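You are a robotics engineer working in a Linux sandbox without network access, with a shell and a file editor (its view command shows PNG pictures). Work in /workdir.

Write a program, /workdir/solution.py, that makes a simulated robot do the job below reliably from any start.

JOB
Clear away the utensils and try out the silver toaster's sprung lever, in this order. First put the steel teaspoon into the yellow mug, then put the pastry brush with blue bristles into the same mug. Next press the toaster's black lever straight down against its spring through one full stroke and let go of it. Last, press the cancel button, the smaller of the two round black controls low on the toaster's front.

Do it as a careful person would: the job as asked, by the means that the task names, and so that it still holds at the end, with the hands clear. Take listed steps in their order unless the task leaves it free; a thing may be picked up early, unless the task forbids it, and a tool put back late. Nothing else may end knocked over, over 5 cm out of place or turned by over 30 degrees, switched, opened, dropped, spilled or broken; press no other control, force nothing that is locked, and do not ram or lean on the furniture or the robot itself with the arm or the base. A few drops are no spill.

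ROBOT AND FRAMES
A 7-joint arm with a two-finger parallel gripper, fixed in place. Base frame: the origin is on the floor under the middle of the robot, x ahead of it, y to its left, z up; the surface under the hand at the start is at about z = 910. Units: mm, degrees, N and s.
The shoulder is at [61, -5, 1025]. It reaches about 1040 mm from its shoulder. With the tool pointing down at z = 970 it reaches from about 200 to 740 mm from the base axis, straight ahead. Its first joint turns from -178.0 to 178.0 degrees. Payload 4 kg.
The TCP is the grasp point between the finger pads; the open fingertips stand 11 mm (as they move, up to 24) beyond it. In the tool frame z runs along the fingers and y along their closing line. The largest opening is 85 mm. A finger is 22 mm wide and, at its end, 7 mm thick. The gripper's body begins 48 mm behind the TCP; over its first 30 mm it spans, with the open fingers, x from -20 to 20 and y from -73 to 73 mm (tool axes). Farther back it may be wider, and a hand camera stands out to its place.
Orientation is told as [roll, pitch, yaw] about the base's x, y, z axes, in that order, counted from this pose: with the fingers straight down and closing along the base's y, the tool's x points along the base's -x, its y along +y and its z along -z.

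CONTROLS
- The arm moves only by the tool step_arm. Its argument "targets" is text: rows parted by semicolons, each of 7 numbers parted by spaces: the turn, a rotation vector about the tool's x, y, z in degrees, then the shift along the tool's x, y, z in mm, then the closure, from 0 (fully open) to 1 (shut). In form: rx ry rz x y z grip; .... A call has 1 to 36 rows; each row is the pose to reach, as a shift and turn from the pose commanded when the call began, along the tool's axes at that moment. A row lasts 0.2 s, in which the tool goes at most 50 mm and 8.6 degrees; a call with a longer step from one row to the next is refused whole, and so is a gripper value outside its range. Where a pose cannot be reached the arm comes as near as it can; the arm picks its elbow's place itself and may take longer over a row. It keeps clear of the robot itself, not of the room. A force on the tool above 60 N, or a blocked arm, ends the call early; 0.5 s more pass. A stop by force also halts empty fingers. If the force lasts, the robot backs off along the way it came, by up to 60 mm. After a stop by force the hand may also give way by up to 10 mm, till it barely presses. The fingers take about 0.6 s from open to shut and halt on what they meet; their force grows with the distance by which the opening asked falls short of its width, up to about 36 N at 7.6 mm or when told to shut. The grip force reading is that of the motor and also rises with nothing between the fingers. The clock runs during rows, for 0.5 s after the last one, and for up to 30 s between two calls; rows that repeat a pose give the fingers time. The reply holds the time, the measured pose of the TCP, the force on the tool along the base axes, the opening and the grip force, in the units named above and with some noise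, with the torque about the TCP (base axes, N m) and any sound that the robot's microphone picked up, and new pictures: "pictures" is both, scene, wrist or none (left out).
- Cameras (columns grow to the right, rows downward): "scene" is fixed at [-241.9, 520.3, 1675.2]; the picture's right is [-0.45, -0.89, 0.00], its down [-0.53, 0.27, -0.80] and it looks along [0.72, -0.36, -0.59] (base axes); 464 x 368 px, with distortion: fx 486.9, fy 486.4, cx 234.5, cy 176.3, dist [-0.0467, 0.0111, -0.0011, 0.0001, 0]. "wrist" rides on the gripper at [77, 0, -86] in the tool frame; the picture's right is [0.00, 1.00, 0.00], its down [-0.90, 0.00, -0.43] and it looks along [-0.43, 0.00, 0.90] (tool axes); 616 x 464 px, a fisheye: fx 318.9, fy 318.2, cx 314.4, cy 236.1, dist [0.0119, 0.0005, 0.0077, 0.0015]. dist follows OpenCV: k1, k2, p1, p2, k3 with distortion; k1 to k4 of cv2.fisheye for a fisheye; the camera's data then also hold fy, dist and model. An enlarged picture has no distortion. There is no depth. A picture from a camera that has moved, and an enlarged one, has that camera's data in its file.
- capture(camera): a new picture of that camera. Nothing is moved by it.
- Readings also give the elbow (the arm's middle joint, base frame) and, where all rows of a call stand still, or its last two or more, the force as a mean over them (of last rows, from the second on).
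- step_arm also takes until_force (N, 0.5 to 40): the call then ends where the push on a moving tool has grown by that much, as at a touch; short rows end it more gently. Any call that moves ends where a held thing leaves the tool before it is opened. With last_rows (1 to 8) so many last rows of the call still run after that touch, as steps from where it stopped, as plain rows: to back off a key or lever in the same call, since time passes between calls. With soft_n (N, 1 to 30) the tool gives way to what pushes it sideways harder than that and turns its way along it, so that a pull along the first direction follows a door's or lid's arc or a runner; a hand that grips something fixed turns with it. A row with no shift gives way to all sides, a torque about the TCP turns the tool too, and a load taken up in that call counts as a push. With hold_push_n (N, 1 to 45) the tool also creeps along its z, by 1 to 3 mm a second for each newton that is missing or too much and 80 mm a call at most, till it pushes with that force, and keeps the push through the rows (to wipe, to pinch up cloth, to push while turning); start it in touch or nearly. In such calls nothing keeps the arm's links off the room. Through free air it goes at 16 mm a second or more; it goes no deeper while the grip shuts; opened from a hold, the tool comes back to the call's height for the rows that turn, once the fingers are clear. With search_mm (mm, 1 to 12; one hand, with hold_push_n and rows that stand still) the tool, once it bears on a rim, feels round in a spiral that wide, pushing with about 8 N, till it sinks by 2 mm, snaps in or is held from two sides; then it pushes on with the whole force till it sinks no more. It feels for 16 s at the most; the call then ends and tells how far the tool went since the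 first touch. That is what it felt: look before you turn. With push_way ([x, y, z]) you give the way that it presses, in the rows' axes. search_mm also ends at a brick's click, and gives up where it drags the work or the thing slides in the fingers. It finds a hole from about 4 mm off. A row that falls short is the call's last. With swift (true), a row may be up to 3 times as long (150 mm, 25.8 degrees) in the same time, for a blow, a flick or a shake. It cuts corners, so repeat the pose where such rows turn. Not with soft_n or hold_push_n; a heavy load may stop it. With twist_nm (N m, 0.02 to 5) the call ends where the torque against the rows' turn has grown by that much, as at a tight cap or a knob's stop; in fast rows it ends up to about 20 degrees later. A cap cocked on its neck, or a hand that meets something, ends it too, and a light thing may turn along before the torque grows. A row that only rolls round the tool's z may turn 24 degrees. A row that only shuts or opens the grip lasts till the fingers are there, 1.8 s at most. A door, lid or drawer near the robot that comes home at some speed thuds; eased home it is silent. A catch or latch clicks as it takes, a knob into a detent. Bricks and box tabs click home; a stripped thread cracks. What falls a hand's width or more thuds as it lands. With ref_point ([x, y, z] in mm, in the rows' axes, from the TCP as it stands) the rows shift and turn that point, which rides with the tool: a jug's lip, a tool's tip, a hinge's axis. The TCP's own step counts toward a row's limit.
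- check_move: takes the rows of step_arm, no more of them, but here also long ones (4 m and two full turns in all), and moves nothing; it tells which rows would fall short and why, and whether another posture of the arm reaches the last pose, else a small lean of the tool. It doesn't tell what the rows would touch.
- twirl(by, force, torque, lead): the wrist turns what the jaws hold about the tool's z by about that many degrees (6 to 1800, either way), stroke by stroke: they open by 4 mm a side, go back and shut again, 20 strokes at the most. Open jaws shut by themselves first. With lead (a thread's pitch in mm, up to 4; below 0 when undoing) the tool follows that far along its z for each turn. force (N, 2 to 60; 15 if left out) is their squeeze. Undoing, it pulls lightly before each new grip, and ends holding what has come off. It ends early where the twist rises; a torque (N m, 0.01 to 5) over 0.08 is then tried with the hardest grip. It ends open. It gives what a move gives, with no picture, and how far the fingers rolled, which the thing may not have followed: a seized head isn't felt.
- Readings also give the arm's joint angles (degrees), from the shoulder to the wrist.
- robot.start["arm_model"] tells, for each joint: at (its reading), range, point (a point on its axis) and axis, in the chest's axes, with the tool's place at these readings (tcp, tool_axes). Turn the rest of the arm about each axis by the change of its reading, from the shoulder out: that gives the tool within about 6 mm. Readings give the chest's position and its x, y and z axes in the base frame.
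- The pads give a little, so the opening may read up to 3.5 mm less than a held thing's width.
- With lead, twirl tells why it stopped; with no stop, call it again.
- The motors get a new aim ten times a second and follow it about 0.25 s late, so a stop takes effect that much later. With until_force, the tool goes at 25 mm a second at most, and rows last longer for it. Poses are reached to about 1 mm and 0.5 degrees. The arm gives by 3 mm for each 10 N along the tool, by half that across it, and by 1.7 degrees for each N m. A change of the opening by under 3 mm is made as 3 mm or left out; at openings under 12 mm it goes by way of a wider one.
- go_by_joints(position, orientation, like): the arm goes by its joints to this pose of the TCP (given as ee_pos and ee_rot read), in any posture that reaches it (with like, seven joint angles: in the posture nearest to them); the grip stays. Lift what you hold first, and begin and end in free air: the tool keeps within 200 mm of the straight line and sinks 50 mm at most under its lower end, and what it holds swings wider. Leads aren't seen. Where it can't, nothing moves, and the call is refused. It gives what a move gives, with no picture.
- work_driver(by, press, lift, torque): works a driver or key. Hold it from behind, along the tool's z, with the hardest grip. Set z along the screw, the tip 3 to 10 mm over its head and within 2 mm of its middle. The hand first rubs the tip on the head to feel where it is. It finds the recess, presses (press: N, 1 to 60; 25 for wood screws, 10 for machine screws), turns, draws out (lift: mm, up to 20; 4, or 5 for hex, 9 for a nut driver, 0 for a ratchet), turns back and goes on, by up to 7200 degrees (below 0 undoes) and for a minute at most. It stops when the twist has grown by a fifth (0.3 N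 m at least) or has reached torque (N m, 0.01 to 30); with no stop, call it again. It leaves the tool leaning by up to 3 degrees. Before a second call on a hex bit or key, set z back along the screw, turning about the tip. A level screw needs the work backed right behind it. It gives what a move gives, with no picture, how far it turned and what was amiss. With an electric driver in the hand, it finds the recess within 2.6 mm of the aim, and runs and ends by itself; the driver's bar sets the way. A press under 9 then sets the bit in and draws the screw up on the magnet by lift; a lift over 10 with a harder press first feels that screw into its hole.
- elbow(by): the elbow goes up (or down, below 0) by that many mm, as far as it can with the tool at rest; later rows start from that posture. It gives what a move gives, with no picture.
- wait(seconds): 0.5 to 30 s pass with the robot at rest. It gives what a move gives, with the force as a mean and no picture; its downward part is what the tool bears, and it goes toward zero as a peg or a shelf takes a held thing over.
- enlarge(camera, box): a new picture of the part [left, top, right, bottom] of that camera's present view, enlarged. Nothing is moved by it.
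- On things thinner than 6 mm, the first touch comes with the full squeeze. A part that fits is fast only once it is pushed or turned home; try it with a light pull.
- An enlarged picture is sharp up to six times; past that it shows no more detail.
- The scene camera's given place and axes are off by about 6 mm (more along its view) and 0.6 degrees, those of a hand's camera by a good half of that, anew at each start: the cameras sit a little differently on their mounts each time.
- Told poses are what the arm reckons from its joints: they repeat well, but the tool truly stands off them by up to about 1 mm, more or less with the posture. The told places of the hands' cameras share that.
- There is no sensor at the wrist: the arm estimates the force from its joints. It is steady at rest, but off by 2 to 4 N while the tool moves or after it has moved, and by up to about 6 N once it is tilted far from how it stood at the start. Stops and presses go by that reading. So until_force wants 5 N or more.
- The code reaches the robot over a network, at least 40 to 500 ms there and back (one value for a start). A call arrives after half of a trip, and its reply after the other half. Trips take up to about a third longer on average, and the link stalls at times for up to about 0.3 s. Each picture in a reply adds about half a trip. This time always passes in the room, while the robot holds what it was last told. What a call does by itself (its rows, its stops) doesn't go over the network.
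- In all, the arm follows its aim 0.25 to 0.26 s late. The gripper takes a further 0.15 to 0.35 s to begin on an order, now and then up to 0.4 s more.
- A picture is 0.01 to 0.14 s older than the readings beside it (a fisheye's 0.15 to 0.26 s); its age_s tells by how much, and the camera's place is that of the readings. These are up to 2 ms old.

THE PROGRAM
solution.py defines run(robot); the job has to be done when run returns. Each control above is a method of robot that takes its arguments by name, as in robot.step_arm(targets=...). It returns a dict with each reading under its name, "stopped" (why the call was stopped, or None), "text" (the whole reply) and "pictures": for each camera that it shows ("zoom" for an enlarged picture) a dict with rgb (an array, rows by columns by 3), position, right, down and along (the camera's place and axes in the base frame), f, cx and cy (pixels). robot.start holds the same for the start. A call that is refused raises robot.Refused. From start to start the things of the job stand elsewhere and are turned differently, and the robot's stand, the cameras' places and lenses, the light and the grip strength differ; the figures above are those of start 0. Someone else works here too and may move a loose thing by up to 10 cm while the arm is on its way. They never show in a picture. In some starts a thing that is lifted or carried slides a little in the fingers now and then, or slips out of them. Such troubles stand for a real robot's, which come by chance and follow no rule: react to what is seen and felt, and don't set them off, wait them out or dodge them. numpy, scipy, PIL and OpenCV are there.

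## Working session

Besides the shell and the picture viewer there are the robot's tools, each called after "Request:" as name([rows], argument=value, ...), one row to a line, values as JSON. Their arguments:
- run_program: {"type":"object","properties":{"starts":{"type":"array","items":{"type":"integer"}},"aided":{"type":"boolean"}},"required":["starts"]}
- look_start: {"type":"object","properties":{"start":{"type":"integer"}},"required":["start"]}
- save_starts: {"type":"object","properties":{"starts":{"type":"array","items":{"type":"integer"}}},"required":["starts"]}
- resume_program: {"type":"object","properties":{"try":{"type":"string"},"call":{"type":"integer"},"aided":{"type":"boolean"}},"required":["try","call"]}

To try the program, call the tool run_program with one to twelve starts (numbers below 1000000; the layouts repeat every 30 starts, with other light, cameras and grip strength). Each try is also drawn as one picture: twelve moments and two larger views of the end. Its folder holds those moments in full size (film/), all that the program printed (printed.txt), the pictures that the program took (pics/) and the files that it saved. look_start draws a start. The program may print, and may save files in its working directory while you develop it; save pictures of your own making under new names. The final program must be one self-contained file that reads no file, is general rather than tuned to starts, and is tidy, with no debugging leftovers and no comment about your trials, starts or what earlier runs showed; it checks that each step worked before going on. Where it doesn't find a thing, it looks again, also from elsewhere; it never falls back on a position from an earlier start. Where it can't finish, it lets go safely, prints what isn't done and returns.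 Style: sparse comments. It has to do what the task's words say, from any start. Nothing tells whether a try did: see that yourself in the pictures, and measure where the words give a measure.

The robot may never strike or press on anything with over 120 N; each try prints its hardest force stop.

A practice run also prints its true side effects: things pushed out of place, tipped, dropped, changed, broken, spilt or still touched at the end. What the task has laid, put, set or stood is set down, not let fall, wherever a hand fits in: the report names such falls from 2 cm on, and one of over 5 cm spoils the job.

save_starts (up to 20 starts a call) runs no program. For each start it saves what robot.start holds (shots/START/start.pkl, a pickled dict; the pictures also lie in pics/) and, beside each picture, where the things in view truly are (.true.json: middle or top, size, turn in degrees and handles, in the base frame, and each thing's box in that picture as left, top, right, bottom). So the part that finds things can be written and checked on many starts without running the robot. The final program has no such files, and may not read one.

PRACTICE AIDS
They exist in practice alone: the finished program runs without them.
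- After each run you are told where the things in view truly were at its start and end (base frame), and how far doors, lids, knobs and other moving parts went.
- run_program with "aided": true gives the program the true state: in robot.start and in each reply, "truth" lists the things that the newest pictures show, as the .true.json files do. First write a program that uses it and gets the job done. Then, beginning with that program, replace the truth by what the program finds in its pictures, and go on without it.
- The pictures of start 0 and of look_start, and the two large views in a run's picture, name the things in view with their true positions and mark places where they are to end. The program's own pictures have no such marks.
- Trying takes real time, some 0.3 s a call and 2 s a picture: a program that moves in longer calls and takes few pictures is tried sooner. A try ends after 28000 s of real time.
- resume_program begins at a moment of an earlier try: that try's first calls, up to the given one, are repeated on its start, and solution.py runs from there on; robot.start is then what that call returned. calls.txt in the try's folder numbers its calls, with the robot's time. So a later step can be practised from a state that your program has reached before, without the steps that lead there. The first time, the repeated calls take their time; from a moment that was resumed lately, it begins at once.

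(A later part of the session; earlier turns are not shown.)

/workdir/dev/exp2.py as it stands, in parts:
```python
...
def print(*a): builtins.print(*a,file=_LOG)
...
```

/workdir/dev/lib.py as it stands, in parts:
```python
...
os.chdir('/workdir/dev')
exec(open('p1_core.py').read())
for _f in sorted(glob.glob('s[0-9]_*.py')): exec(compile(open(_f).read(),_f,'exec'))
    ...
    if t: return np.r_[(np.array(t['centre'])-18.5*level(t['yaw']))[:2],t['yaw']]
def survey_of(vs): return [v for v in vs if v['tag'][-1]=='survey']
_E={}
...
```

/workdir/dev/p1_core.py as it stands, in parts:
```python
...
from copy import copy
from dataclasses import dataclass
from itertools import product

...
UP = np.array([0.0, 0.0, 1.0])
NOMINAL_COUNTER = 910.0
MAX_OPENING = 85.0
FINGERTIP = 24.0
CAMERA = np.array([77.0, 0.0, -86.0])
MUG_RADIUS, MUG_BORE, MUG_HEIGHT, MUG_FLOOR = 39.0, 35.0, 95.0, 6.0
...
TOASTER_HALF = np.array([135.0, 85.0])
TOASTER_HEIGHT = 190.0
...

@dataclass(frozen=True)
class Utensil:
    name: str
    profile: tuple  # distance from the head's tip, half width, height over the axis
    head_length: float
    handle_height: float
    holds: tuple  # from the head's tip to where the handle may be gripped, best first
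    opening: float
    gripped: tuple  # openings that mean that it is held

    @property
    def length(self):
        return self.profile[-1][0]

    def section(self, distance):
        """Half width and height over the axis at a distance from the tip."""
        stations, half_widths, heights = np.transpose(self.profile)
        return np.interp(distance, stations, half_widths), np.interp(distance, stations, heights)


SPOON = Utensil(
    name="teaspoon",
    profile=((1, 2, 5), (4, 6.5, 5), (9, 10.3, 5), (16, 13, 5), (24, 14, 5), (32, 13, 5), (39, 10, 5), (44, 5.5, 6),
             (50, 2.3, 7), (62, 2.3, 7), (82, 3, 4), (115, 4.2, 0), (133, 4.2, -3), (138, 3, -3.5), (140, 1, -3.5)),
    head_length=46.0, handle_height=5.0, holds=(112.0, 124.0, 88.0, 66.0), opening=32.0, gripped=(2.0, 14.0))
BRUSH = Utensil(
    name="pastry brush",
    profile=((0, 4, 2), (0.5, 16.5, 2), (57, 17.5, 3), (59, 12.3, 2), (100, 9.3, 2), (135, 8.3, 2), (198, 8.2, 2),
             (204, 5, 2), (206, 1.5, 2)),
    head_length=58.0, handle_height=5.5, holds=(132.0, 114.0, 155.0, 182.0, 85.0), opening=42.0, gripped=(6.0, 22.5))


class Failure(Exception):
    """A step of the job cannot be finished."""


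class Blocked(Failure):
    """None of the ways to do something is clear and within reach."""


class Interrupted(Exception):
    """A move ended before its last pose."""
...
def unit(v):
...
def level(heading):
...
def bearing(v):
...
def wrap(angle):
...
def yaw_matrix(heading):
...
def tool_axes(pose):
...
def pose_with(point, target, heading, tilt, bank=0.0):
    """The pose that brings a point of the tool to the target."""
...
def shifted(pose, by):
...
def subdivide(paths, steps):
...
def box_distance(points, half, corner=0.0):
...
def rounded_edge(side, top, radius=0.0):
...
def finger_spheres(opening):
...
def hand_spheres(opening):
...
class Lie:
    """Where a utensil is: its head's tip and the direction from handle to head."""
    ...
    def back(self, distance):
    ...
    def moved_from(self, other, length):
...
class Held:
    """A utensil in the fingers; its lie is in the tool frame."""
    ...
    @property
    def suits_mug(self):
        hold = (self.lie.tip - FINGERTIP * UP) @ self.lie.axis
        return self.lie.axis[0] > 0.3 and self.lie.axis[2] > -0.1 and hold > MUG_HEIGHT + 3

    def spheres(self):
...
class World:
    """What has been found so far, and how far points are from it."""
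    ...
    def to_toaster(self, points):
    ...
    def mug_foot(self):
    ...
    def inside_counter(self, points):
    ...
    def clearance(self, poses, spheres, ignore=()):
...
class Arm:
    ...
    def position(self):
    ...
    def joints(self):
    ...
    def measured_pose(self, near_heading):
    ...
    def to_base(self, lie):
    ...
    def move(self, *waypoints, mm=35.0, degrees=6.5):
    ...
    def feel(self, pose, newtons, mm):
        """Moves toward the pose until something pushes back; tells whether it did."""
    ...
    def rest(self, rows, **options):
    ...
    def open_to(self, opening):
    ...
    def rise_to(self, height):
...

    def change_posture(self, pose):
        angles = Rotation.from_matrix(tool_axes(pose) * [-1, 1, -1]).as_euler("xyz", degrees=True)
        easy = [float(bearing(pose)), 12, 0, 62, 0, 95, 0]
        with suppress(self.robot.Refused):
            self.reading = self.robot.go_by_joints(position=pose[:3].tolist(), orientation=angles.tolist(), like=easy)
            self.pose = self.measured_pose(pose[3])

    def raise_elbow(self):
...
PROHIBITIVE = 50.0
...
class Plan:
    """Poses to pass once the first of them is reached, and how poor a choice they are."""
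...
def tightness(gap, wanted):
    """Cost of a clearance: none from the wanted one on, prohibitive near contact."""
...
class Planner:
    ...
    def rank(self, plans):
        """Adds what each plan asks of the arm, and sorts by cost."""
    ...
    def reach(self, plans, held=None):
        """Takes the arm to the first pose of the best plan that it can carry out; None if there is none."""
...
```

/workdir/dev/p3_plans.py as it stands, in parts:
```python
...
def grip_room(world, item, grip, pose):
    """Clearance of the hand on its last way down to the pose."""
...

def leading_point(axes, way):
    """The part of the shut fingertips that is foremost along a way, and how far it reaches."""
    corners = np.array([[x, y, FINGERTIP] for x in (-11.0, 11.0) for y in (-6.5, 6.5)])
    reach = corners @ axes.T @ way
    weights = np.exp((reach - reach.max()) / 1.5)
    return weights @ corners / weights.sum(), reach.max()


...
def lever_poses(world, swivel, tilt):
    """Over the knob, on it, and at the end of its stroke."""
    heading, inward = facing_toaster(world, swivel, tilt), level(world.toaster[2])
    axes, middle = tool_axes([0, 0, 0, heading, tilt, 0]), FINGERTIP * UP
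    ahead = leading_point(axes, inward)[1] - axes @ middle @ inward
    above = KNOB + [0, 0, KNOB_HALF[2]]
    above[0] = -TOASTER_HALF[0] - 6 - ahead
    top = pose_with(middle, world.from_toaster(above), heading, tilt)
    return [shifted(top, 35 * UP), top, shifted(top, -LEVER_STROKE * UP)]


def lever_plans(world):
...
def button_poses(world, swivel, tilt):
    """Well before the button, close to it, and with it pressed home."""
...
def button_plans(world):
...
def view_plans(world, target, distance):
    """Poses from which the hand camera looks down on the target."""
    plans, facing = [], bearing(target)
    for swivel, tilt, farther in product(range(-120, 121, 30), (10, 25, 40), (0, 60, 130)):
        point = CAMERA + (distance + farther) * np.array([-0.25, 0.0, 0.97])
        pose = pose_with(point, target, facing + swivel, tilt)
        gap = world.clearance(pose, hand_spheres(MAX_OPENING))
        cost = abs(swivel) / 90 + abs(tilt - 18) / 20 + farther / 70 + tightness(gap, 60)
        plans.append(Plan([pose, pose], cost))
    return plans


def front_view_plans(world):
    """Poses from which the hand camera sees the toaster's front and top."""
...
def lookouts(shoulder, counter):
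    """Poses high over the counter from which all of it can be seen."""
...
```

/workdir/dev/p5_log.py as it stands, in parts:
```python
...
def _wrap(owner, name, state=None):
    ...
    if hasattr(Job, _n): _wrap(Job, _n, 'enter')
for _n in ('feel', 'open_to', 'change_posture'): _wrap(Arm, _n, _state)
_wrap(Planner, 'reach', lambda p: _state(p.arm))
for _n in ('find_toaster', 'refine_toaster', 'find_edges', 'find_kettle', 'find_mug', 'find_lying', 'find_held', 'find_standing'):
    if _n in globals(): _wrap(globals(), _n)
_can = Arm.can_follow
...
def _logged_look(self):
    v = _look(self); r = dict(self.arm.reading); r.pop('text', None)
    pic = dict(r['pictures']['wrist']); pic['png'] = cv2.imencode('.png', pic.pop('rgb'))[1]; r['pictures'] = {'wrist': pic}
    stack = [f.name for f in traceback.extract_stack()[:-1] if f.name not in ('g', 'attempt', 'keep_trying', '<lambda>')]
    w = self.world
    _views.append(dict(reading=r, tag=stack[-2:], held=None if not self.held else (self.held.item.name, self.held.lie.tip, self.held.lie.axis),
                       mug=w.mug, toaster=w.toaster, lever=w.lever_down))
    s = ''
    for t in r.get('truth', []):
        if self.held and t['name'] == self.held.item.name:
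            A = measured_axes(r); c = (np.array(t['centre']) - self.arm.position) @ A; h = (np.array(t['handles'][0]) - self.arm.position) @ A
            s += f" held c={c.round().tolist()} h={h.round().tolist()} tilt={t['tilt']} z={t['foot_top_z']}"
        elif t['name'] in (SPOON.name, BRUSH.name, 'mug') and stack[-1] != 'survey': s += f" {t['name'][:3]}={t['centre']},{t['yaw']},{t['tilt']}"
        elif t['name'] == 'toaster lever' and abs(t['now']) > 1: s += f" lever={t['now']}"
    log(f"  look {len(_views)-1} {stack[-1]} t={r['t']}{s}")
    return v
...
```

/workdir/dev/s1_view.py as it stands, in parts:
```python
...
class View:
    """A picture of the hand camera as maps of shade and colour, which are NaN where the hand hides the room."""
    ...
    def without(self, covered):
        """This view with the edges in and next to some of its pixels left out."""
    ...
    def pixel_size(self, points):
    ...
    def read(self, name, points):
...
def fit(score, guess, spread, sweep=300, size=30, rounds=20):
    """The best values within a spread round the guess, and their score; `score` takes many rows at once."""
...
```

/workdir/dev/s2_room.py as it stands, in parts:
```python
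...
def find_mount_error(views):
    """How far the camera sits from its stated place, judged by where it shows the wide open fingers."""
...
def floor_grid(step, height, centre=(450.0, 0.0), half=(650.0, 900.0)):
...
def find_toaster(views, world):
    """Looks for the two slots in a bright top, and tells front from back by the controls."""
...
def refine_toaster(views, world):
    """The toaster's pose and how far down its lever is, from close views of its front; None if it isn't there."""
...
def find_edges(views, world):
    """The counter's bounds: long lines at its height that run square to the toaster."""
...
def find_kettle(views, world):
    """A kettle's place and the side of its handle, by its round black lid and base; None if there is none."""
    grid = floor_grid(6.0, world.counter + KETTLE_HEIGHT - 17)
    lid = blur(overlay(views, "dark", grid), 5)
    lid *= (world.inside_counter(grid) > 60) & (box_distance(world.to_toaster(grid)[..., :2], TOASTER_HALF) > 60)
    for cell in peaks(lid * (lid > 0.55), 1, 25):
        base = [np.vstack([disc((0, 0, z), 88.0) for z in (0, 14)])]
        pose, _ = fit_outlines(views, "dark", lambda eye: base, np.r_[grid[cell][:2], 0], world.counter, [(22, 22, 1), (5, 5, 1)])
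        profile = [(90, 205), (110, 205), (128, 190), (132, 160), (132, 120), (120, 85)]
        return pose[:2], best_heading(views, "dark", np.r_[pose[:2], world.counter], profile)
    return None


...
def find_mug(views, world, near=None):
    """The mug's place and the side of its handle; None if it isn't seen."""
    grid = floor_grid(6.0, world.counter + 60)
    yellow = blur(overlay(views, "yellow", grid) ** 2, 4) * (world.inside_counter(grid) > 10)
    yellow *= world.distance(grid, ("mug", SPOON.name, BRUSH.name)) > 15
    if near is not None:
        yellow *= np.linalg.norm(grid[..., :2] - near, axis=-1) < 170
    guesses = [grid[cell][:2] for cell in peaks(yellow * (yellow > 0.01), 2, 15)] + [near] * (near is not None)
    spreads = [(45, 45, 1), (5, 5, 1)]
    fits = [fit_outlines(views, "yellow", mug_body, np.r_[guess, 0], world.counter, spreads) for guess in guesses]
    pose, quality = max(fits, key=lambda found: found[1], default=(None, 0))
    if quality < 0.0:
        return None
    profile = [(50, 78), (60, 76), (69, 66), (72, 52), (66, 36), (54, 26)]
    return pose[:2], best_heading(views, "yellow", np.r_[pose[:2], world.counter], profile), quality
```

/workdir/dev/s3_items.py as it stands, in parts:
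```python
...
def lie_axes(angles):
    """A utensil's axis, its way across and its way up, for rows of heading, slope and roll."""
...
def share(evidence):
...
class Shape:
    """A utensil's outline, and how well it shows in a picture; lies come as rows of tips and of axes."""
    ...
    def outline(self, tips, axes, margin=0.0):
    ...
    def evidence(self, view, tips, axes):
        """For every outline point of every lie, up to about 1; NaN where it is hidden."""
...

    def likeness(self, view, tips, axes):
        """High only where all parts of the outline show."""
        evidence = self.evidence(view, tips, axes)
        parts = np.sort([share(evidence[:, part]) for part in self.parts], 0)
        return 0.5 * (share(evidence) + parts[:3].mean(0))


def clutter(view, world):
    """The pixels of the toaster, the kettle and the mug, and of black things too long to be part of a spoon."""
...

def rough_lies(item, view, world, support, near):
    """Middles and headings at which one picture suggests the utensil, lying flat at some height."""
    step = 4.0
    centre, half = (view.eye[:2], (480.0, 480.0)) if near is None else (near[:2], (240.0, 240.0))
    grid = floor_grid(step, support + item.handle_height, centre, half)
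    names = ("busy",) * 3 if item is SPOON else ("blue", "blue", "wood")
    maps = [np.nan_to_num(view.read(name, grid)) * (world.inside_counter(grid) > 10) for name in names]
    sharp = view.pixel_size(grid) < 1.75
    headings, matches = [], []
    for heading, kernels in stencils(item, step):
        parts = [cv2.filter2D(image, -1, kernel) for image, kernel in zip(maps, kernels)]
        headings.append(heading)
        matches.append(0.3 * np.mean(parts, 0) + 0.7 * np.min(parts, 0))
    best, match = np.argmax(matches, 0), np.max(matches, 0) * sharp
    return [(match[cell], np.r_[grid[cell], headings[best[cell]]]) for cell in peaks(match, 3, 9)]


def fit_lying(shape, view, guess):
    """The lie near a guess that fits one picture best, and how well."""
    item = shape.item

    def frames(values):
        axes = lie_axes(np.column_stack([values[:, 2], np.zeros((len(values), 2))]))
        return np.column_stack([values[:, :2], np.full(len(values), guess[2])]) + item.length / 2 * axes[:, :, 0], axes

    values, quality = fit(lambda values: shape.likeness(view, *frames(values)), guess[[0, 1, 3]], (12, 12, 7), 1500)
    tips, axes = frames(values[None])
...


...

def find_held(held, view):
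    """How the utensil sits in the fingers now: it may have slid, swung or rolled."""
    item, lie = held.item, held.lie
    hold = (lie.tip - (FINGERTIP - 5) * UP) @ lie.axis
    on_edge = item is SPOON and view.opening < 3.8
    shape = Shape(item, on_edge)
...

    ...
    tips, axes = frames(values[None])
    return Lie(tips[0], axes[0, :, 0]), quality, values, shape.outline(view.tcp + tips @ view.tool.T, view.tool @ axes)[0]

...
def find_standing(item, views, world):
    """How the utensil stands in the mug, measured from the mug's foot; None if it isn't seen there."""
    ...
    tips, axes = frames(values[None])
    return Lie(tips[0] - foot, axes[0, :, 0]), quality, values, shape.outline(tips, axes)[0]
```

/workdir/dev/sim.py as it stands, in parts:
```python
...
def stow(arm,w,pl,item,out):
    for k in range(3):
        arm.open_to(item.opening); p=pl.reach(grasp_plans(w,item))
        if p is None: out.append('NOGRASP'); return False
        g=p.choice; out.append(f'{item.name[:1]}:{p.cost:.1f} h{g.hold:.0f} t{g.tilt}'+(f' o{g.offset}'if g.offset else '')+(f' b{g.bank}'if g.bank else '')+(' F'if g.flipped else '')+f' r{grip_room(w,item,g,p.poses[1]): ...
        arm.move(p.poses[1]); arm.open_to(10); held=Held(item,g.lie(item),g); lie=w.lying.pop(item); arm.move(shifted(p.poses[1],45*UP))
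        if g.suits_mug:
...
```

```bash
cd /workdir/dev; mkdir -p old; cp p1_core.py p3_plans.py p4_job.py p5_log.py s?_*.py old/
python - <<'E'
import re
def sub(f,a,b):
    s=open(f).read(); assert s.count(a)==1,(f,a,s.count(a)); open(f,'w').write(s.replace(a,b))
sub('s2_room.py','if quality < 0.0:','if quality < 0.27:')
sub('s2_room.py','world.counter], profile), quality','world.counter], profile)')
s=open('s3_items.py').read()
a=s.index('def fit_lying'); b=s.index('def find_held')
s=s[:a]+'''def fit_lying(measure, item, view, guess):
    """The lie near a guess (middle and heading) that a measure rates best in one picture, and that rating."""
    def frames(values):
        axes = lie_axes(np.column_stack([values[:, 2], np.zeros((len(values), 2))]))
        return np.column_stack([values[:, :2], np.full(len(values), guess[2])]) + item.length / 2 * axes[:, :, 0], axes

    values, quality = fit(lambda values: measure(view, *frames(values)), guess[[0, 1, 3]], (12, 12, 7), 1500)
    tips, axes = frames(values[None])
    return quality, Lie(tips[0], axes[0, :, 0])


def find_lying(item, views, world, expected=None, decoys=(), least=0.45):
    """Where the utensil lies, or None; places that have misled before count less."""
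    shape, guesses, fits = Shape(item), [], []
    if item is SPOON:
        views = [view.without(clutter(view, world)) for view in views]
    near = None if expected is None else expected.back(item.length / 2)
    for view, height in product(views, (0.0, TOASTER_HEIGHT)):
        guesses += [(match, guess, view) for match, guess in rough_lies(item, view, world, height, near)]
    for match, guess, view in sorted(guesses, key=lambda guess: -guess[0])[:3 + len(views)]:
        quality, lie = fit_lying(shape.likeness, item, view, guess)
        doubt = 0.15 * sum(np.linalg.norm(guess[:3] - decoy) < 30 for decoy in decoys)
        fits.append((0.65 * quality + 0.35 * match - doubt, lie))
    quality, lie = max(fits, key=lambda found: found[0], default=(0.0, None))
    if quality < least and expected is not None:
        # Where it is expected, the part of it that shows is enough.
        quality, lie = fit_lying(shape.visible_likeness, item, views[-1], np.r_[near, bearing(expected.axis)])
    return lie if quality >= least else None


'''+s[b:]
s=s.replace('''    def likeness(self, view, tips, axes):''','''    def visible_likeness(self, view, tips, axes):
        return share(self.evidence(view, tips, axes))

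    def likeness(self, view, tips, axes):''')
s=s.replace('''def rough_lies(item, view, world, support, near):
    """Middles and headings at which one picture suggests the utensil, lying flat at some height."""
    step = 4.0
    centre, half = (view.eye[:2], (480.0, 480.0)) if near is None else (near[:2], (240.0, 240.0))
    grid = floor_grid(step, support + item.handle_height, centre, half)
''','''def rough_lies(item, view, world, height, near):
    """Middles and headings at which one picture suggests the utensil, lying flat on the counter or the toaster."""
    step = 4.0
    centre, half = (view.eye, 480.0) if near is None else (near, 240.0)
    if height:
        centre, half = world.toaster, 260.0
    grid = floor_grid(step, world.counter + height + item.handle_height, centre[:2], (half, half))
''')
s=s.replace('''    sharp = view.pixel_size(grid) < 1.75
''','''    possible = view.pixel_size(grid) < 1.75
    if height:
        possible &= box_distance(world.to_toaster(grid)[..., :2], TOASTER_HALF) < 10
''').replace('np.max(matches, 0) * sharp','np.max(matches, 0) * possible')
s=s.replace('''    for view, height in product(views, (0.0, TOASTER_HEIGHT)):''','''    for view, height in product(views, (0.0, TOASTER_HEIGHT) if item is BRUSH else (0.0,)):''')
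s=s.replace('''    return Lie(tips[0], axes[0, :, 0]), quality, values, shape.outline(view.tcp + tips @ view.tool.T, view.tool @ axes)[0]''','''    return Lie(tips[0], axes[0, :, 0]) if quality > 0.36 else lie''')
s=s.replace('''    return Lie(tips[0] - foot, axes[0, :, 0]), quality, values, shape.outline(tips, axes)[0]''','''    return Lie(tips[0] - foot, axes[0, :, 0]) if quality > (0.39 if item is SPOON else 0.2) else None''')
open('s3_items.py','w').write(s)

# core
sub('p1_core.py','''    opening: float
    gripped: tuple  # openings that mean that it is held
''','''    least_hold: float  # the shortest of them from which the tip reaches the mug's floor
    thickness: float
''')
sub('p1_core.py','''        return np.interp(distance, stations, half_widths), np.interp(distance, stations, heights)
''','''        return np.interp(distance, stations, half_widths), np.interp(distance, stations, heights)

    def width(self, hold):
        """The greatest width between the fingers of a grip at this distance from the tip."""
        return 2 * self.section(hold + np.linspace(-11, 11, 5))[0].max()
''')
sub('p1_core.py','holds=(112.0, 124.0, 88.0, 66.0), opening=32.0, gripped=(2.0, 14.0))','holds=(96.0, 110.0, 124.0, 68.0, 24.0), least_hold=84.0, thickness=2.0)')
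sub('p1_core.py','holds=(132.0, 114.0, 155.0, 182.0, 85.0), opening=42.0, gripped=(6.0, 22.5))','holds=(126.0, 110.0, 150.0, 180.0, 76.0), least_hold=98.0, thickness=10.0)')
sub('p1_core.py','''    def suits_mug(self):
        hold = (self.lie.tip - FINGERTIP * UP) @ self.lie.axis
        return self.lie.axis[0] > 0.3 and self.lie.axis[2] > -0.1 and hold > MUG_HEIGHT + 3
''','''    def hold(self):
        return (self.lie.tip - (FINGERTIP - 5) * UP) @ self.lie.axis

    @property
    def suits_mug(self):
        return self.lie.axis[0] > 0.3 and self.lie.axis[2] > -0.1 and self.hold > self.item.least_hold
''')
sub('s3_items.py','''    item, lie = held.item, held.lie
    hold = (lie.tip - (FINGERTIP - 5) * UP) @ lie.axis
''','''    item, lie, hold = held.item, held.lie, held.hold
''')
E
cat > mk.sh <<'E'
#!/bin/bash
cd /workdir/dev
case $1 in
 dev) cat p1_core.py s1_view.py s2_room.py s3_items.py p3_plans.py p4_job.py p5_log.py > ../solution.py;;
 final) cat p1_core.py s1_view.py s2_room.py s3_items.py p3_plans.py p4_job.py > ../solution.py;;
esac
python -m py_compile ../solution.py; rm -rf ../__pycache__; wc -l ../solution.py
E
```

```text
(no output)
```

```bash
cd /workdir/dev; python - <<'E'
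def sub(f,a,b):
    s=open(f).read(); assert s.count(a)==1,(f,a,s.count(a)); open(f,'w').write(s.replace(a,b))
s=open('p3_plans.py').read()
a=s.index('@dataclass(frozen=True)\nclass Grip'); b=s.index('def leading_point')
s=s[:a]+'''@dataclass(frozen=True)
class Grip:
    """How a lying utensil is taken: `offset` puts the hand beside it, `flipped` the camera over its handle."""
    item: Utensil
    hold: float
    tilt: float
    bank: float = 0.0
    offset: float = 0.0
    flipped: bool = False

    @property
    def suits_mug(self):
        return not self.flipped and self.tilt > 0 and self.hold > self.item.least_hold

    @property
    def opening(self):
        return self.item.width(self.hold) + 24 + 1.4 * abs(self.offset) - 0.4 * abs(self.bank)

    @property
    def lie(self):
        """The gripped utensil in the tool frame."""
        slope = np.radians(self.tilt)
        across = -np.clip(self.tilt / 5, -5, 5)
        depth = (self.item.handle_height - (11 - abs(across)) * abs(np.sin(slope))) / np.cos(slope)
        axis = np.array([np.cos(slope), 0.0, np.sin(slope)]) * (-1 if self.flipped else 1)
        return Lie(np.array([across, 0.0, FINGERTIP - depth]) + self.hold * axis, axis)

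    def pose(self, lie):
        """The pose in which the fingertips just touch what the utensil lies on."""
        heading = bearing(lie.axis) + 180 * self.flipped
        rise = (self.opening / 2 + 7) * abs(np.sin(np.radians(self.bank)))
        target = lie.back(self.hold) + self.offset * level(heading + 90) + rise * UP
        return pose_with(self.lie.back(self.hold), target, heading, self.tilt, self.bank)

    def room(self, world, pose):
        """Clearance of the hand on its last way down to the pose."""
        line = subdivide([shifted(pose, 100 * UP), pose], 5)
        ignore = (self.item.name, "counter") + (("toaster",) if pose[2] > world.counter + TOASTER_HEIGHT else ())
        return min(world.clearance(line, hand_spheres(self.opening), ignore[:2]).min(),
                   world.clearance(line, finger_spheres(self.opening), ignore).min() + 2)


def grasp_plans(world, item, failed=()):
    lie, plans = world.lying[item], []
    sidesteps = ((7, 0), (13, 0)) + ((13, 7), (7, 14)) * (item is BRUSH)
    sidesteps = [(0, 0)] + [(side * offset, -side * bank) for side in (-1, 1) for offset, bank in sidesteps]
    tilts = (25, 17, 33, 9, 2, -12, -25, -38, -48)
    for (order, hold), tilt, (offset, bank), flipped in product(enumerate(item.holds), tilts, sidesteps, (False, True)):
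        grip = Grip(item, hold, tilt, bank, offset, flipped)
        cost = 0.4 * order + abs(offset) / 14 + abs(bank) / 6 + 1.5 * failed.count(grip)
        cost += abs(tilt - 25) / 14 if grip.suits_mug else 5 + abs(abs(tilt) - 20) / 30 + flipped / 2
        plans.append(Plan([], cost, grip))
    plans.sort(key=lambda plan: plan.cost)
    clear = []
    for plan in plans:
        pose = plan.choice.pose(lie)
        plan.poses = [shifted(pose, 90 * UP), pose]
        plan.cost += tightness(plan.choice.room(world, pose), 24)
        if plan.cost < PROHIBITIVE:
            clear.append(plan)
        if sum(not other.choice.suits_mug for other in clear) >= 80:
            break
    return clear


def set_down_plans(world, held, near):
    """Free places on the counter, best where the usual grip will fit afterwards."""
    item, plans = held.item, []
    usual, grip = Grip(item, item.holds[0], 25), replace(held.grip, offset=0.0)
    for distance, way, heading in product((0, 60, 120, 200), range(0, 360, 45), range(0, 360, 30)):
        middle = np.r_[near[:2], world.counter + item.handle_height] + distance * level(way)
        lie = Lie(middle + item.length / 2 * level(heading), level(heading))
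        outline = np.array([lie.back(d) for d in np.linspace(0, item.length, 6)])
        room = min(world.distance(outline, ("counter",)).min(), world.inside_counter(outline).min())
        if room < 35 or (distance == 0 and way):
            continue
        pose = grip.pose(lie)
        cost = distance / 150 + abs(wrap(heading - bearing(middle))) / 90 + tightness(room, 90)
        cost += tightness(grip.room(world, pose), 30) + tightness(usual.room(world, usual.pose(lie)), 40)
        plans.append(Plan([shifted(pose, 45 * UP), pose], cost, lie))
    return plans


def mug_poses(world, held, heading, view_tilt, aside):
    """Beside the mug with a view of it, turning, over its mouth, in its mouth, on its floor, and drawn back."""
    foot, out, tip = world.mug_foot(), level(heading), held.lie.tip
    pitch = np.degrees(np.arctan2(held.lie.axis[0], held.lie.axis[2]))
    lean = np.clip(pitch - 52, 15, 22)
    extra = 45 if world.in_mug else 0
    ahead = 14 if held.item is BRUSH else 0.6 * lean + 1
    depth = tip[2] + 45 + extra
    in_view = np.array([CAMERA[0] - 0.3 * (depth - CAMERA[2]), aside, depth]) - view_tilt * np.array([0.8, 0, 0.6])
    view = pose_with(in_view, foot + MUG_HEIGHT * UP, heading, view_tilt)
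    over = foot + (MUG_HEIGHT + 30 + extra) * UP + 0.6 * ahead * out
    tilt = lean - pitch
    turning = pose_with(tip, (view[:3] + tool_axes(view) @ tip + over) / 2, heading, (view_tilt + tilt - 6) / 2)
    entry = pose_with(tip, over, heading, tilt - 6)
    mouth = pose_with(tip, foot + (MUG_HEIGHT - 15) * UP + 0.7 * ahead * out, heading, tilt - 6)
    floor = pose_with(tip, foot + MUG_FLOOR * UP + ahead * out, heading, tilt)
    return [view, turning, entry, mouth, floor, shifted(floor, 15 * UP - 60 * tool_axes(floor)[:, 2])]


def mug_plans(world, held):
    plans, hand = [], hand_spheres(held.grip.opening)
    for heading, view_tilt, aside in product(range(0, 360, 10), (0, -25), (-55, 55)):
        poses = mug_poses(world, held, heading, view_tilt, aside)
        line = subdivide(poses, 3)
        gap = min(world.clearance(line, hand, (SPOON.name,)).min(), world.clearance(line[:6], held.spheres()).min() + 8)
        cost = tightness(gap, 28) - view_tilt / 40
        for lie in world.in_mug.values():
            cost += 1.5 * (1 - unit(lie.axis[:2]) @ level(heading)[:2])
        plans.append(Plan(poses, cost, (heading, view_tilt, aside)))
    return plans


'''+s[b:]
s=s.replace('above[0] = -TOASTER_HALF[0] - 6 - ahead','above[0] = -TOASTER_HALF[0] - 7.5 - ahead')
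s=s.replace('''        cost = abs(swivel) / 90 + abs(tilt - 18) / 20 + farther / 70 + tightness(gap, 60)
        plans.append(Plan([pose, pose], cost))''','''        cost = abs(swivel) / 90 + abs(tilt - 18) / 20 + farther / 70 + tightness(gap, 60)
        plans.append(Plan([pose, pose], cost))''')
open('p3_plans.py','w').write(s)
sub('p1_core.py','from dataclasses import dataclass','from dataclasses import dataclass, replace')
sub('p1_core.py','''    def change_posture(self, pose):
        angles = Rotation.from_matrix(tool_axes(pose) * [-1, 1, -1]).as_euler("xyz", degrees=True)
        easy = [float(bearing(pose)), 12, 0, 62, 0, 95, 0]
        with suppress(self.robot.Refused):
            self.reading = self.robot.go_by_joints(position=pose[:3].tolist(), orientation=angles.tolist(), like=easy)
            self.pose = self.measured_pose(pose[3])
''','''    def untwist(self):
        """Takes the posture in which the arm lies in one upright plane; the hand needs free air round it."""
        facing = float(bearing(self.position - self.kinematics.points[1]))
        axes = tool_axes([0, 0, 0, facing, 0, 0])
        angles = Rotation.from_matrix(axes * [-1, 1, -1]).as_euler("xyz", degrees=True)
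        with suppress(self.robot.Refused):
            self.reading = self.robot.go_by_joints(position=self.position.tolist(), orientation=angles.tolist(),
                                                   like=[facing, 5, 0, 62, 0, 110, 0])
            self.pose = self.measured_pose(facing)
''')
E
cat > p4_job.py <<'E'


# ---------------------------------------------------------------- the job

class Job:
    def __init__(self, robot):
        self.arm = Arm(robot)
        self.world = World()
        self.planner = Planner(self.arm, self.world)
        self.lookouts = lookouts(self.arm.kinematics.points[1], self.world.counter)
        self.mount_error = np.zeros(3)
        self.held = None
        self.last_place = {}
        self.failed_grips = []
        self.decoys = []

    # ------------------------------------------------------------ getting about

    def go(self, plans):
        if self.held is None and abs(self.arm.joints[2]) > 90:
            self.unwind()
        plan = self.planner.reach(plans, self.held)
        if plan is None and self.planner.rank(plans):
            self.unwind()
            plan = self.planner.reach(plans, self.held)
        if plan is None:
            raise Blocked("there is no clear way for the hand")
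        return plan

    def go_to_free_air(self):
        poses = [shifted(pose, -down * UP) for pose in self.lookouts for down in (0, 80, 160)]
        plans = [Plan([pose, pose], np.linalg.norm(pose[:3] - self.arm.position) / 300
                      + tightness(self.world.clearance(pose, hand_spheres(MAX_OPENING)), 100)) for pose in poses]
        return self.planner.reach(plans, self.held)

    def unwind(self):
        """Brings the arm back to an easy posture."""
        self.go_to_free_air()
        if self.held is None:
            self.arm.rise_to(self.world.counter + FREE_AIR)
            if self.arm.position[2] > self.world.counter + FREE_AIR - 30:
                self.arm.untwist()

    def recover(self):
        """After a move that ended early: notes a lost utensil, and rises clear."""
        arm, world, held = self.arm, self.world, self.held
        arm.rest(5)
        lost = held is not None and not self.still_holds()
        if lost:
            self.let_go()
        with suppress(Interrupted):
            arm.move(shifted(arm.pose, 30 * UP), mm=12)
        if lost and np.linalg.norm(self.last_place[held.item][:2] - world.mug) < 150:
            self.stands_in_mug(held.item, 1)

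    def keep_trying(self, attempt, times):
        """Repeats an attempt until it reports that its step is done."""
        trouble, stopped = "it did not work", False
        for _ in range(times):
            try:
                if stopped:
                    stopped = False
                    self.recover()
                if attempt():
                    return
            except Interrupted as error:
                trouble, stopped = str(error), True
        raise Failure(trouble)

    # ------------------------------------------------------------ looking

    def look(self):
        self.arm.rest(2, pictures="wrist")
        return View(self.arm.reading, self.mount_error)

    def look_at(self, target, distance):
        self.go(view_plans(self.world, target, distance))
        return self.look()

    def look_round(self, aside):
        """Readings with pictures from all lookouts, which are turned aside by some degrees."""
        arm, readings = self.arm, []
        arm.rise_to(self.world.counter + FREE_AIR)
        arm.untwist()
        for pose in self.lookouts:
            with suppress(Interrupted):
                arm.move(np.r_[yaw_matrix(aside) @ pose[:3], pose[3] + aside, pose[4:]])
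            self.look()
            readings.append(arm.reading)
        return readings

    def survey(self):
        world, readings = self.world, []
        for aside in (0.0, 17.0, -17.0):
            readings += self.look_round(aside)
            self.mount_error = find_mount_error([View(reading) for reading in readings])
            views = [View(reading, self.mount_error) for reading in readings]
            world.toaster = find_toaster(views, world)
            if world.toaster is not None:
                world.edges = find_edges(views, world)
                world.kettle, world.kettle_handle = find_kettle(views, world) or (None, 0.0)
                if self.update_mug(views):
                    break
        else:
            raise Failure("the toaster or the mug was not found")
        for item in (SPOON, BRUSH):
            self.update_lying(item, views)

    def update_mug(self, views, near=None, tolerance=0.0):
        """Tells whether the mug was seen; a shift within the tolerance is put down to the view."""
        world = self.world
        found = find_mug(views, world, near)
        if found:
            shift = np.inf if near is None else np.linalg.norm(found[0] - near)
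            if shift > tolerance:
                world.mug = found[0]
            if shift > max(tolerance, 10.0):
                world.mug_handle = found[1]
        return bool(found)

    def update_lying(self, item, views, expected=None, least=0.45):
        lie = find_lying(item, views, self.world, expected, self.decoys, least)
        if lie is None:
            self.world.lying.pop(item, None)
        else:
            self.world.lying[item] = lie
            self.last_place[item] = lie.back(item.length / 2)
        return lie

    def views_around(self, place):
        """Pictures from over the place, from round it and from the lookouts, one after the other."""
        world, middle = self.world, np.r_[place[:2], self.world.counter]
        targets = [middle] + [middle + 130 * level(bearing(place) + turn) for turn in (0, 90, 180, 270)]
        order = sorted(self.lookouts, key=lambda pose: np.linalg.norm(pose[:3] - place))
        for plans in chain((view_plans(world, target, 330) for target in targets), ([Plan([p, p])] for p in order)):
            if self.planner.reach(plans, self.held):
                yield self.look()

    def find_mug_again(self):
        if not any(self.update_mug([view]) for view in self.views_around(self.world.mug_foot())):
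            raise Failure("the mug was not found again")

    def search(self, item):
        place, views = self.last_place.get(item, self.world.mug_foot()), []
        self.arm.open_to(MAX_OPENING)
        for view in self.views_around(place):
            views.append(view)
            self.update_mug([view], self.world.mug, 12)
            if self.update_lying(item, [view]):
                return
        if not self.update_lying(item, views, least=0.25):
            raise Failure(f"the {item.name} was not found")

    def stands_in_mug(self, item, looks):
        """Looks into the mug from one side after another, and notes how the utensil stands in it."""
        world, views = self.world, [self.look()]
        world.in_mug.pop(item, None)
        for turn in (0, 50, -50)[:looks]:
            views.append(self.look_at(world.mug_foot() + MUG_HEIGHT * UP + abs(turn) * level(bearing(world.mug) + turn), 260))
            if not self.update_mug(views[-1:], world.mug):
                self.find_mug_again()
                continue
            lie = find_standing(item, views[-2:], world)
            if lie is not None:
                world.in_mug[item] = lie
                return True
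        return False

    # ------------------------------------------------------------ the utensils

    def still_holds(self):
        return self.arm.width > self.held.item.thickness / 2

    def check_hold(self, view):
        if not self.still_holds():
            raise Interrupted("the utensil slipped out")
        self.held.lie = find_held(self.held, view)

    def let_go(self):
        held, self.held = self.held, None
        self.last_place[held.item] = self.arm.to_base(held.lie).back(held.item.length / 2)
        self.arm.open_to(held.item.width(held.grip.hold) + 16)

    def pick_up(self, item):
        """One attempt; it ends with empty fingers where the utensil has moved or was missed."""
        arm, world = self.arm, self.world
        arm.open_to(item.width(item.holds[0]) + 24)
        grip = self.go(grasp_plans(world, item, self.failed_grips)).choice
        arm.open_to(grip.opening)
        for height in (24, 16):
            before, view = world.lying[item], self.look()
            self.update_mug([view], world.mug, 15)
            lie = self.update_lying(item, [view], before)
            if lie is None:
                self.decoys.append(before.back(item.length / 2))
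            if lie is None or lie.moved_from(before, item.length) > 18 or grip.room(world, grip.pose(lie)) < 4:
                return arm.move(shifted(arm.pose, 70 * UP * (height == 16)))
            pose = grip.pose(lie)
            arm.move(shifted(pose, height * UP), mm=20)
        if self.lower_fingers(pose, lie):
            arm.open_to(0)
            if item.thickness / 2 < arm.width < item.width(grip.hold) + 4.5:
                self.held = Held(item, grip.lie, grip)
                del world.lying[item]
                arm.move(shifted(pose, 45 * UP), mm=12)
                return self.check_hold(self.look())
            arm.open_to(grip.opening)
        self.failed_grips.append(grip)
        arm.move(shifted(pose, 90 * UP), mm=20)

    def lower_fingers(self, pose, lie):
        """Down to the counter, or to just over the toaster; False if something is in the way."""
        arm = self.arm
        on_toaster = lie.tip[2] > self.world.counter + TOASTER_HEIGHT
        goal = shifted(pose, ((1.5, 3.0, 0.5)[len(self.failed_grips) % 3] if on_toaster else -7.0) * UP)
        arm.feel(shifted(pose, 5 * UP), 6, 3.0)
        for _ in range(2):
            if not arm.feel(goal, 5, 1.0) or arm.position[2] < pose[2] + 2 + 2 * on_toaster:
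                return True
        return False

    def set_down(self):
        arm, held = self.arm, self.held
        plan = self.go(set_down_plans(self.world, held, arm.to_base(held.lie).back(held.item.length / 2)))
        arm.feel(shifted(plan.poses[1], 8 * UP), 6, 3.0)
        arm.feel(shifted(plan.poses[1], -8 * UP), 5, 1.0)
        self.let_go()
        self.world.lying[held.item] = plan.choice
        arm.move(shifted(arm.pose, 80 * UP), mm=20)

    def put_in_mug(self):
        """One attempt; the utensil stays in the fingers where the mug is not as expected."""
        arm, world, held = self.arm, self.world, self.held
        choice = self.go(mug_plans(world, held)).choice
        before, view = world.mug, self.look()
        self.check_hold(view)
        if not self.update_mug([view], before):
            return self.find_mug_again()
        if np.linalg.norm(world.mug - before) > 15 or not held.suits_mug:
            return
        arm.move(*mug_poses(world, held, *choice)[1:3], mm=15, degrees=5)
        self.check_hold(self.look())
        if not held.suits_mug:
            return
        entry, mouth, floor, away = mug_poses(world, held, *choice)[2:]
        arm.move(entry, mm=15, degrees=5)
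        blocked = arm.feel(mouth, 6, 5.0) or arm.feel(shifted(floor, 12 * UP), 6, 4.0)
        if not blocked or arm.position[2] < floor[2] + 25:
            arm.feel(shifted(floor, -12 * UP), 5, 1.5)
        self.update_mug([self.look()], world.mug, 15)
        if not self.still_holds():
            raise Interrupted("the utensil slipped out")
        tip = arm.to_base(held.lie).tip - world.mug_foot()
        if tip[2] > MUG_FLOOR + 16 or np.linalg.norm(tip[:2]) > MUG_BORE:
            return arm.move(shifted(arm.pose, (entry[2] - arm.pose[2]) * UP), mm=12)
        self.let_go()
        arm.move(arm.pose + away - floor, mm=15)
        self.stands_in_mug(held.item, 3)

    def stow(self, item):
        def attempt():
            if self.held is None and item not in self.world.in_mug:
                if item not in self.world.lying:
                    self.search(item)
                self.pick_up(item)
            if self.held is not None:
                self.put_in_mug() if self.held.suits_mug else self.set_down()
            return item in self.world.in_mug

        self.failed_grips, self.decoys = [], []
        self.keep_trying(attempt, 20)

    # ------------------------------------------------------------ the toaster

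    def inspect_toaster(self):
        """Notes where the toaster stands and whether its lever is down; gives the picture that showed it."""
        world, plans = self.world, front_view_plans(self.world)
        for _ in range(3):
            used = self.go(plans).poses[0]
            view = self.look()
            self.update_mug([view], world.mug, 15)
            found = refine_toaster([view], world)
            if found is None:
                world.toaster = find_toaster([View(r, self.mount_error) for r in self.look_round(0.0)], world)
                if world.toaster is None:
                    break
                plans = [plan for plan in front_view_plans(world) if np.linalg.norm(plan.poses[0][:3] - used[:3]) > 60]
            else:
                world.toaster = np.r_[(world.toaster[:2] + found[0][:2]) / 2, found[0][2]]
                world.lever_down = found[1]
                return view
        raise Failure("the toaster's controls were not seen")

    def press_lever(self):
        arm, world = self.arm, self.world

        def attempt():
            front = self.inspect_toaster()
            if world.lever_down:
                return True
            choice = self.go(lever_plans(world)).choice
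            found = refine_toaster([front, self.look()], world)
            if found is None:
                return False
            world.toaster = found[0]
            over, top, bottom = lever_poses(world, *choice)
            arm.move(over, shifted(top, 8 * UP), mm=15)
            if not arm.feel(shifted(bottom, 6 * UP), 13, 4.0):
                arm.feel(shifted(bottom, -14 * UP), 8, 1.0)
            arm.move(over, mm=12)

        arm.open_to(0)
        self.keep_trying(attempt, 5)

    def press_cancel(self):
        arm, world = self.arm, self.world

        def attempt():
            choice = self.go(button_plans(world)).choice
            before, close, home = button_poses(world, *choice)
            arm.move(before, close, mm=12)
            arm.feel(shifted(home, 10 * level(world.toaster[2])), 9, 1.0)
            arm.move(close, before, mm=12)
            self.inspect_toaster()
            return not world.lever_down

        self.keep_trying(attempt, 4)

    def withdraw(self):
        if self.held is not None:
            with suppress(Failure, Interrupted):
                self.set_down()
        if self.world.toaster is not None:
            with suppress(Failure, Interrupted):
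                self.go_to_free_air()


def run(robot):
    job = Job(robot)
    steps = [("find the toaster and the mug", job.survey),
             ("put the teaspoon into the mug", lambda: job.stow(SPOON)),
             ("put the pastry brush into the mug", lambda: job.stow(BRUSH)),
             ("press the toaster's lever", job.press_lever),
             ("press the cancel button", job.press_cancel)]
    for done, (_, step) in enumerate(steps):
        try:
            step()
        except (Failure, Interrupted, robot.Refused) as error:
            print(f"Not done: {'; '.join(name for name, _ in steps[done:])} ({error}).")
            break
    job.withdraw()
E
python - <<'E'
def sub(f,a,b):
    s=open(f).read(); assert s.count(a)==1,(f,a,s.count(a)); open(f,'w').write(s.replace(a,b))
sub('p1_core.py','from itertools import product','from itertools import chain, product')
sub('p1_core.py','MAX_OPENING = 85.0\n','FREE_AIR = 380.0\nMAX_OPENING = 85.0\n')
sub('p5_log.py',"'change_posture'","'untwist'")
sub('p5_log.py',"""for _n in ('find_toaster',""","""_fit = fit; _qs = []
def fit(*a, **k):
    r = _fit(*a, **k); _qs.append(r[1]); return r
def _quality(_):
    s = f'q={max(_qs):.2f}' if _qs else ''
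    _qs.clear(); return s
for _n in ('find_mount_error', 'find_toaster',""")
sub('p5_log.py',"_wrap(globals(), _n)","_wrap(globals(), _n, _quality)")
sub('p5_log.py',"stack[-1] != 'survey'","stack[-1] != 'look_round'")
sub('p5_log.py',"""f"  look {len(_views)-1} {stack[-1]} t={r['t']}{s}")""","""f"  look {len(_views)-1} {stack[-1]} t={r['t']} w={r['grip_width']}{s}")""")
sub('p5_log.py',"mug=w.mug, toaster=w.toaster, lever=w.lever_down))","mug=w.mug, toaster=w.toaster, lever=w.lever_down, world=copy(w.__dict__) | dict(lying={k.name: (l.tip, l.axis) for k, l in w.lying.items()}, in_mug={k.name: (l.tip, l.axis) for k, l in w.in_mug.items()}), mount=self.mount_error))")
sub('lib.py',"v['tag'][-1]=='survey'","v['tag'][-1] in('survey','look_round')")
sub('sim.py',"arm.open_to(item.opening)","arm.open_to(32)")
sub('sim.py',"grip_room(w,item,g,p.poses[1])","g.room(w,p.poses[1])")
sub('sim.py',"g.lie(item)","g.lie")
E
./mk.sh dev; python sim.py 0 7 16 21 2>&1 | cut -c1-250
```

```text
1773 ../solution.py
0 t:1.7 h96 t2 r22 | NOMUG sw40 1s
7 t:6.4 h96 t-48 F r88 | set:0.4 | t:0.9 h110 t25 o7 r78 | m:0.0 (90, 0, -55) j7=53 | p:0.0 h126 t25 r37 | m:0.0 (100, 0, -55) j7=55 | L:0.3 (0, -15) | B:0.6 (0, -48) sw58 13s
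16 t:3.6 h96 t2 o-7 r19 | NOMUG sw33 1s
21 t:0.0 h96 t25 r98 | m:0.7 (100, 0, -55) j7=36 | p:0.0 h126 t25 r37 | m:0.0 (110, 0, -55) j7=50 | L:0.6 (0, -15) | B:1.8 (-15, -40) sw100 5s
```

```bash
cd /workdir/dev; cat > t12.py <<'E'
exec(open('p1_core.py').read()+open('p3_plans.py').read())
w=World(); w.mug=np.zeros(2); w.mug_handle=90
def hollow(poses,sp):
    p=poses[...,None,:3]+sp[:,:3]@np.swapaxes(tool_axes(poses),-1,-2)
    r=np.hypot(p[...,0],p[...,1]); return (rounded_edge(np.abs(r-37)-2,p[...,2]-910-95)-sp[:,3]).min()
for item,H in ((SPOON,(84,90,96,103,110,124)),(BRUSH,(98,104,110,126))):
  for tilt in (-5,2,9,17,25,33,42):
    row=[]
    for h in H:
        g=Grip(item,h,tilt); held=Held(item,g.lie,g); P=np.array(mug_poses(w,held,0,0,55)); line=subdivide(P[3:],3)
        row.append(f'{w.clearance(line,hand_spheres(g.opening)).min():3.0f}/{hollow(line,finger_spheres(item.width(h)+16)):3.0f}')
    print(item.name[:3],tilt,' | '.join(row))
E
python t12.py
```

```text
tea -5 -11/ -2 |  -5/  4 |  -0/  6 |   5/  4 |  11/  5 |  24/ 16
tea 2  -7/  2 |  -1/  4 |   4/  4 |  10/  4 |  17/  4 |  30/ 15
tea 9  -3/  5 |   3/  4 |   8/  4 |  15/  6 |  21/  6 |  34/ 15
tea 17   2/  7 |   7/  6 |  13/  5 |  20/  9 |  26/  9 |  39/ 16
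tea 25   5/  4 |  11/  8 |  16/ 10 |  23/ 12 |  30/ 15 |  44/ 23
tea 33  11/  7 |  16/  9 |  22/ 10 |  29/ 14 |  36/ 16 |  49/ 25
tea 42  16/  9 |  22/ 10 |  28/ 11 |  35/ 14 |  42/ 18 |  55/ 27
pas -5   2/  0 |   7/ -0 |  12/  3 |  26/ 18
pas 2   6/  0 |  12/  0 |  17/  2 |  32/ 17
pas 9  10/  1 |  16/  2 |  22/  3 |  36/ 16
pas 17  15/  2 |  21/  5 |  26/  5 |  41/ 17
pas 25  19/  4 |  24/  9 |  30/ 12 |  45/ 23
pas 33  24/  6 |  30/ 10 |  36/ 13 |  51/ 25
pas 42  30/  8 |  36/ 12 |  41/ 15 |  57/ 27
```

```bash
cd /workdir/dev; cat > ed.py <<'E'
def sub(f,a,b):
    s=open(f).read(); assert s.count(a)==1,(f,a,s.count(a)); open(f,'w').write(s.replace(a,b))
def between(f,a,b,new):
    s=open(f).read(); i=s.index(a); j=s.index(b,i) if b else len(s); open(f,'w').write(s[:i]+new+s[j:])
E
python - <<'E'
from ed import *
sub('p1_core.py','holds=(96.0, 110.0, 124.0, 68.0, 24.0), least_hold=84.0','holds=(100.0, 112.0, 124.0, 72.0, 24.0), least_hold=88.0')
sub('p1_core.py','holds=(126.0, 110.0, 150.0, 180.0, 76.0), least_hold=98.0','holds=(132.0, 152.0, 116.0, 182.0, 76.0), least_hold=102.0')
sub('p1_core.py','''    def width(self, hold):''','''    def reaches_floor(self, hold, slope):
        """Whether the hand stays clear of a mug's rim with the head sloping away from it by this many degrees."""
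        return slope > -6 and hold + 0.55 * (slope - 25) > self.least_hold

    def width(self, hold):''')
sub('p1_core.py','return self.lie.axis[0] > 0.3 and self.lie.axis[2] > -0.1 and self.hold > self.item.least_hold','return self.lie.axis[0] > 0.2 and self.item.reaches_floor(self.hold, np.degrees(np.arcsin(self.lie.axis[2])))')
sub('p3_plans.py','return not self.flipped and self.tilt > 0 and self.hold > self.item.least_hold','return not self.flipped and self.item.reaches_floor(self.hold - 5, self.tilt - 3)')
sub('p4_job.py','''            if self.held is not None:
                self.put_in_mug() if self.held.suits_mug else self.set_down()
            return item in self.world.in_mug
''','''            if self.held is not None:
                with suppress(Blocked):
                    if self.held.suits_mug:
                        self.put_in_mug()
                        return item in self.world.in_mug
                self.set_down()
            return item in self.world.in_mug
''')
E
./mk.sh dev; python sim.py 0 7 16 2>&1 | cut -c1-250
```

```text
1781 ../solution.py
0 t:3.0 h112 t2 o-7 r16 | m:2.4 (110, -25, -55) j7=24 | p:0.0 h132 t25 r37 | m:0.2 (120, 0, -55) j7=50 | L:0.2 (0, -15) | B:0.6 (0, -48) sw68 5s
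7 t:6.4 h100 t-48 F r86 | set:0.4 | t:0.6 h100 t33 r72 | m:0.0 (90, 0, -55) j7=55 | p:0.0 h132 t25 r37 | m:0.0 (100, 0, -55) j7=53 | L:0.3 (0, -15) | B:0.6 (0, -48) sw117 14s
16 t:5.6 h100 t17 F r28 | set:1.2 | t:0.0 h100 t25 r109 | m:0.3 (230, 0, -55) j7=-66 | p:0.0 h132 t25 r37 | m:0.6 (230, -25, -55) j7=-70 | L:0.5 (0, -15) | B:1.0 (-15, -48) sw131 7s
```

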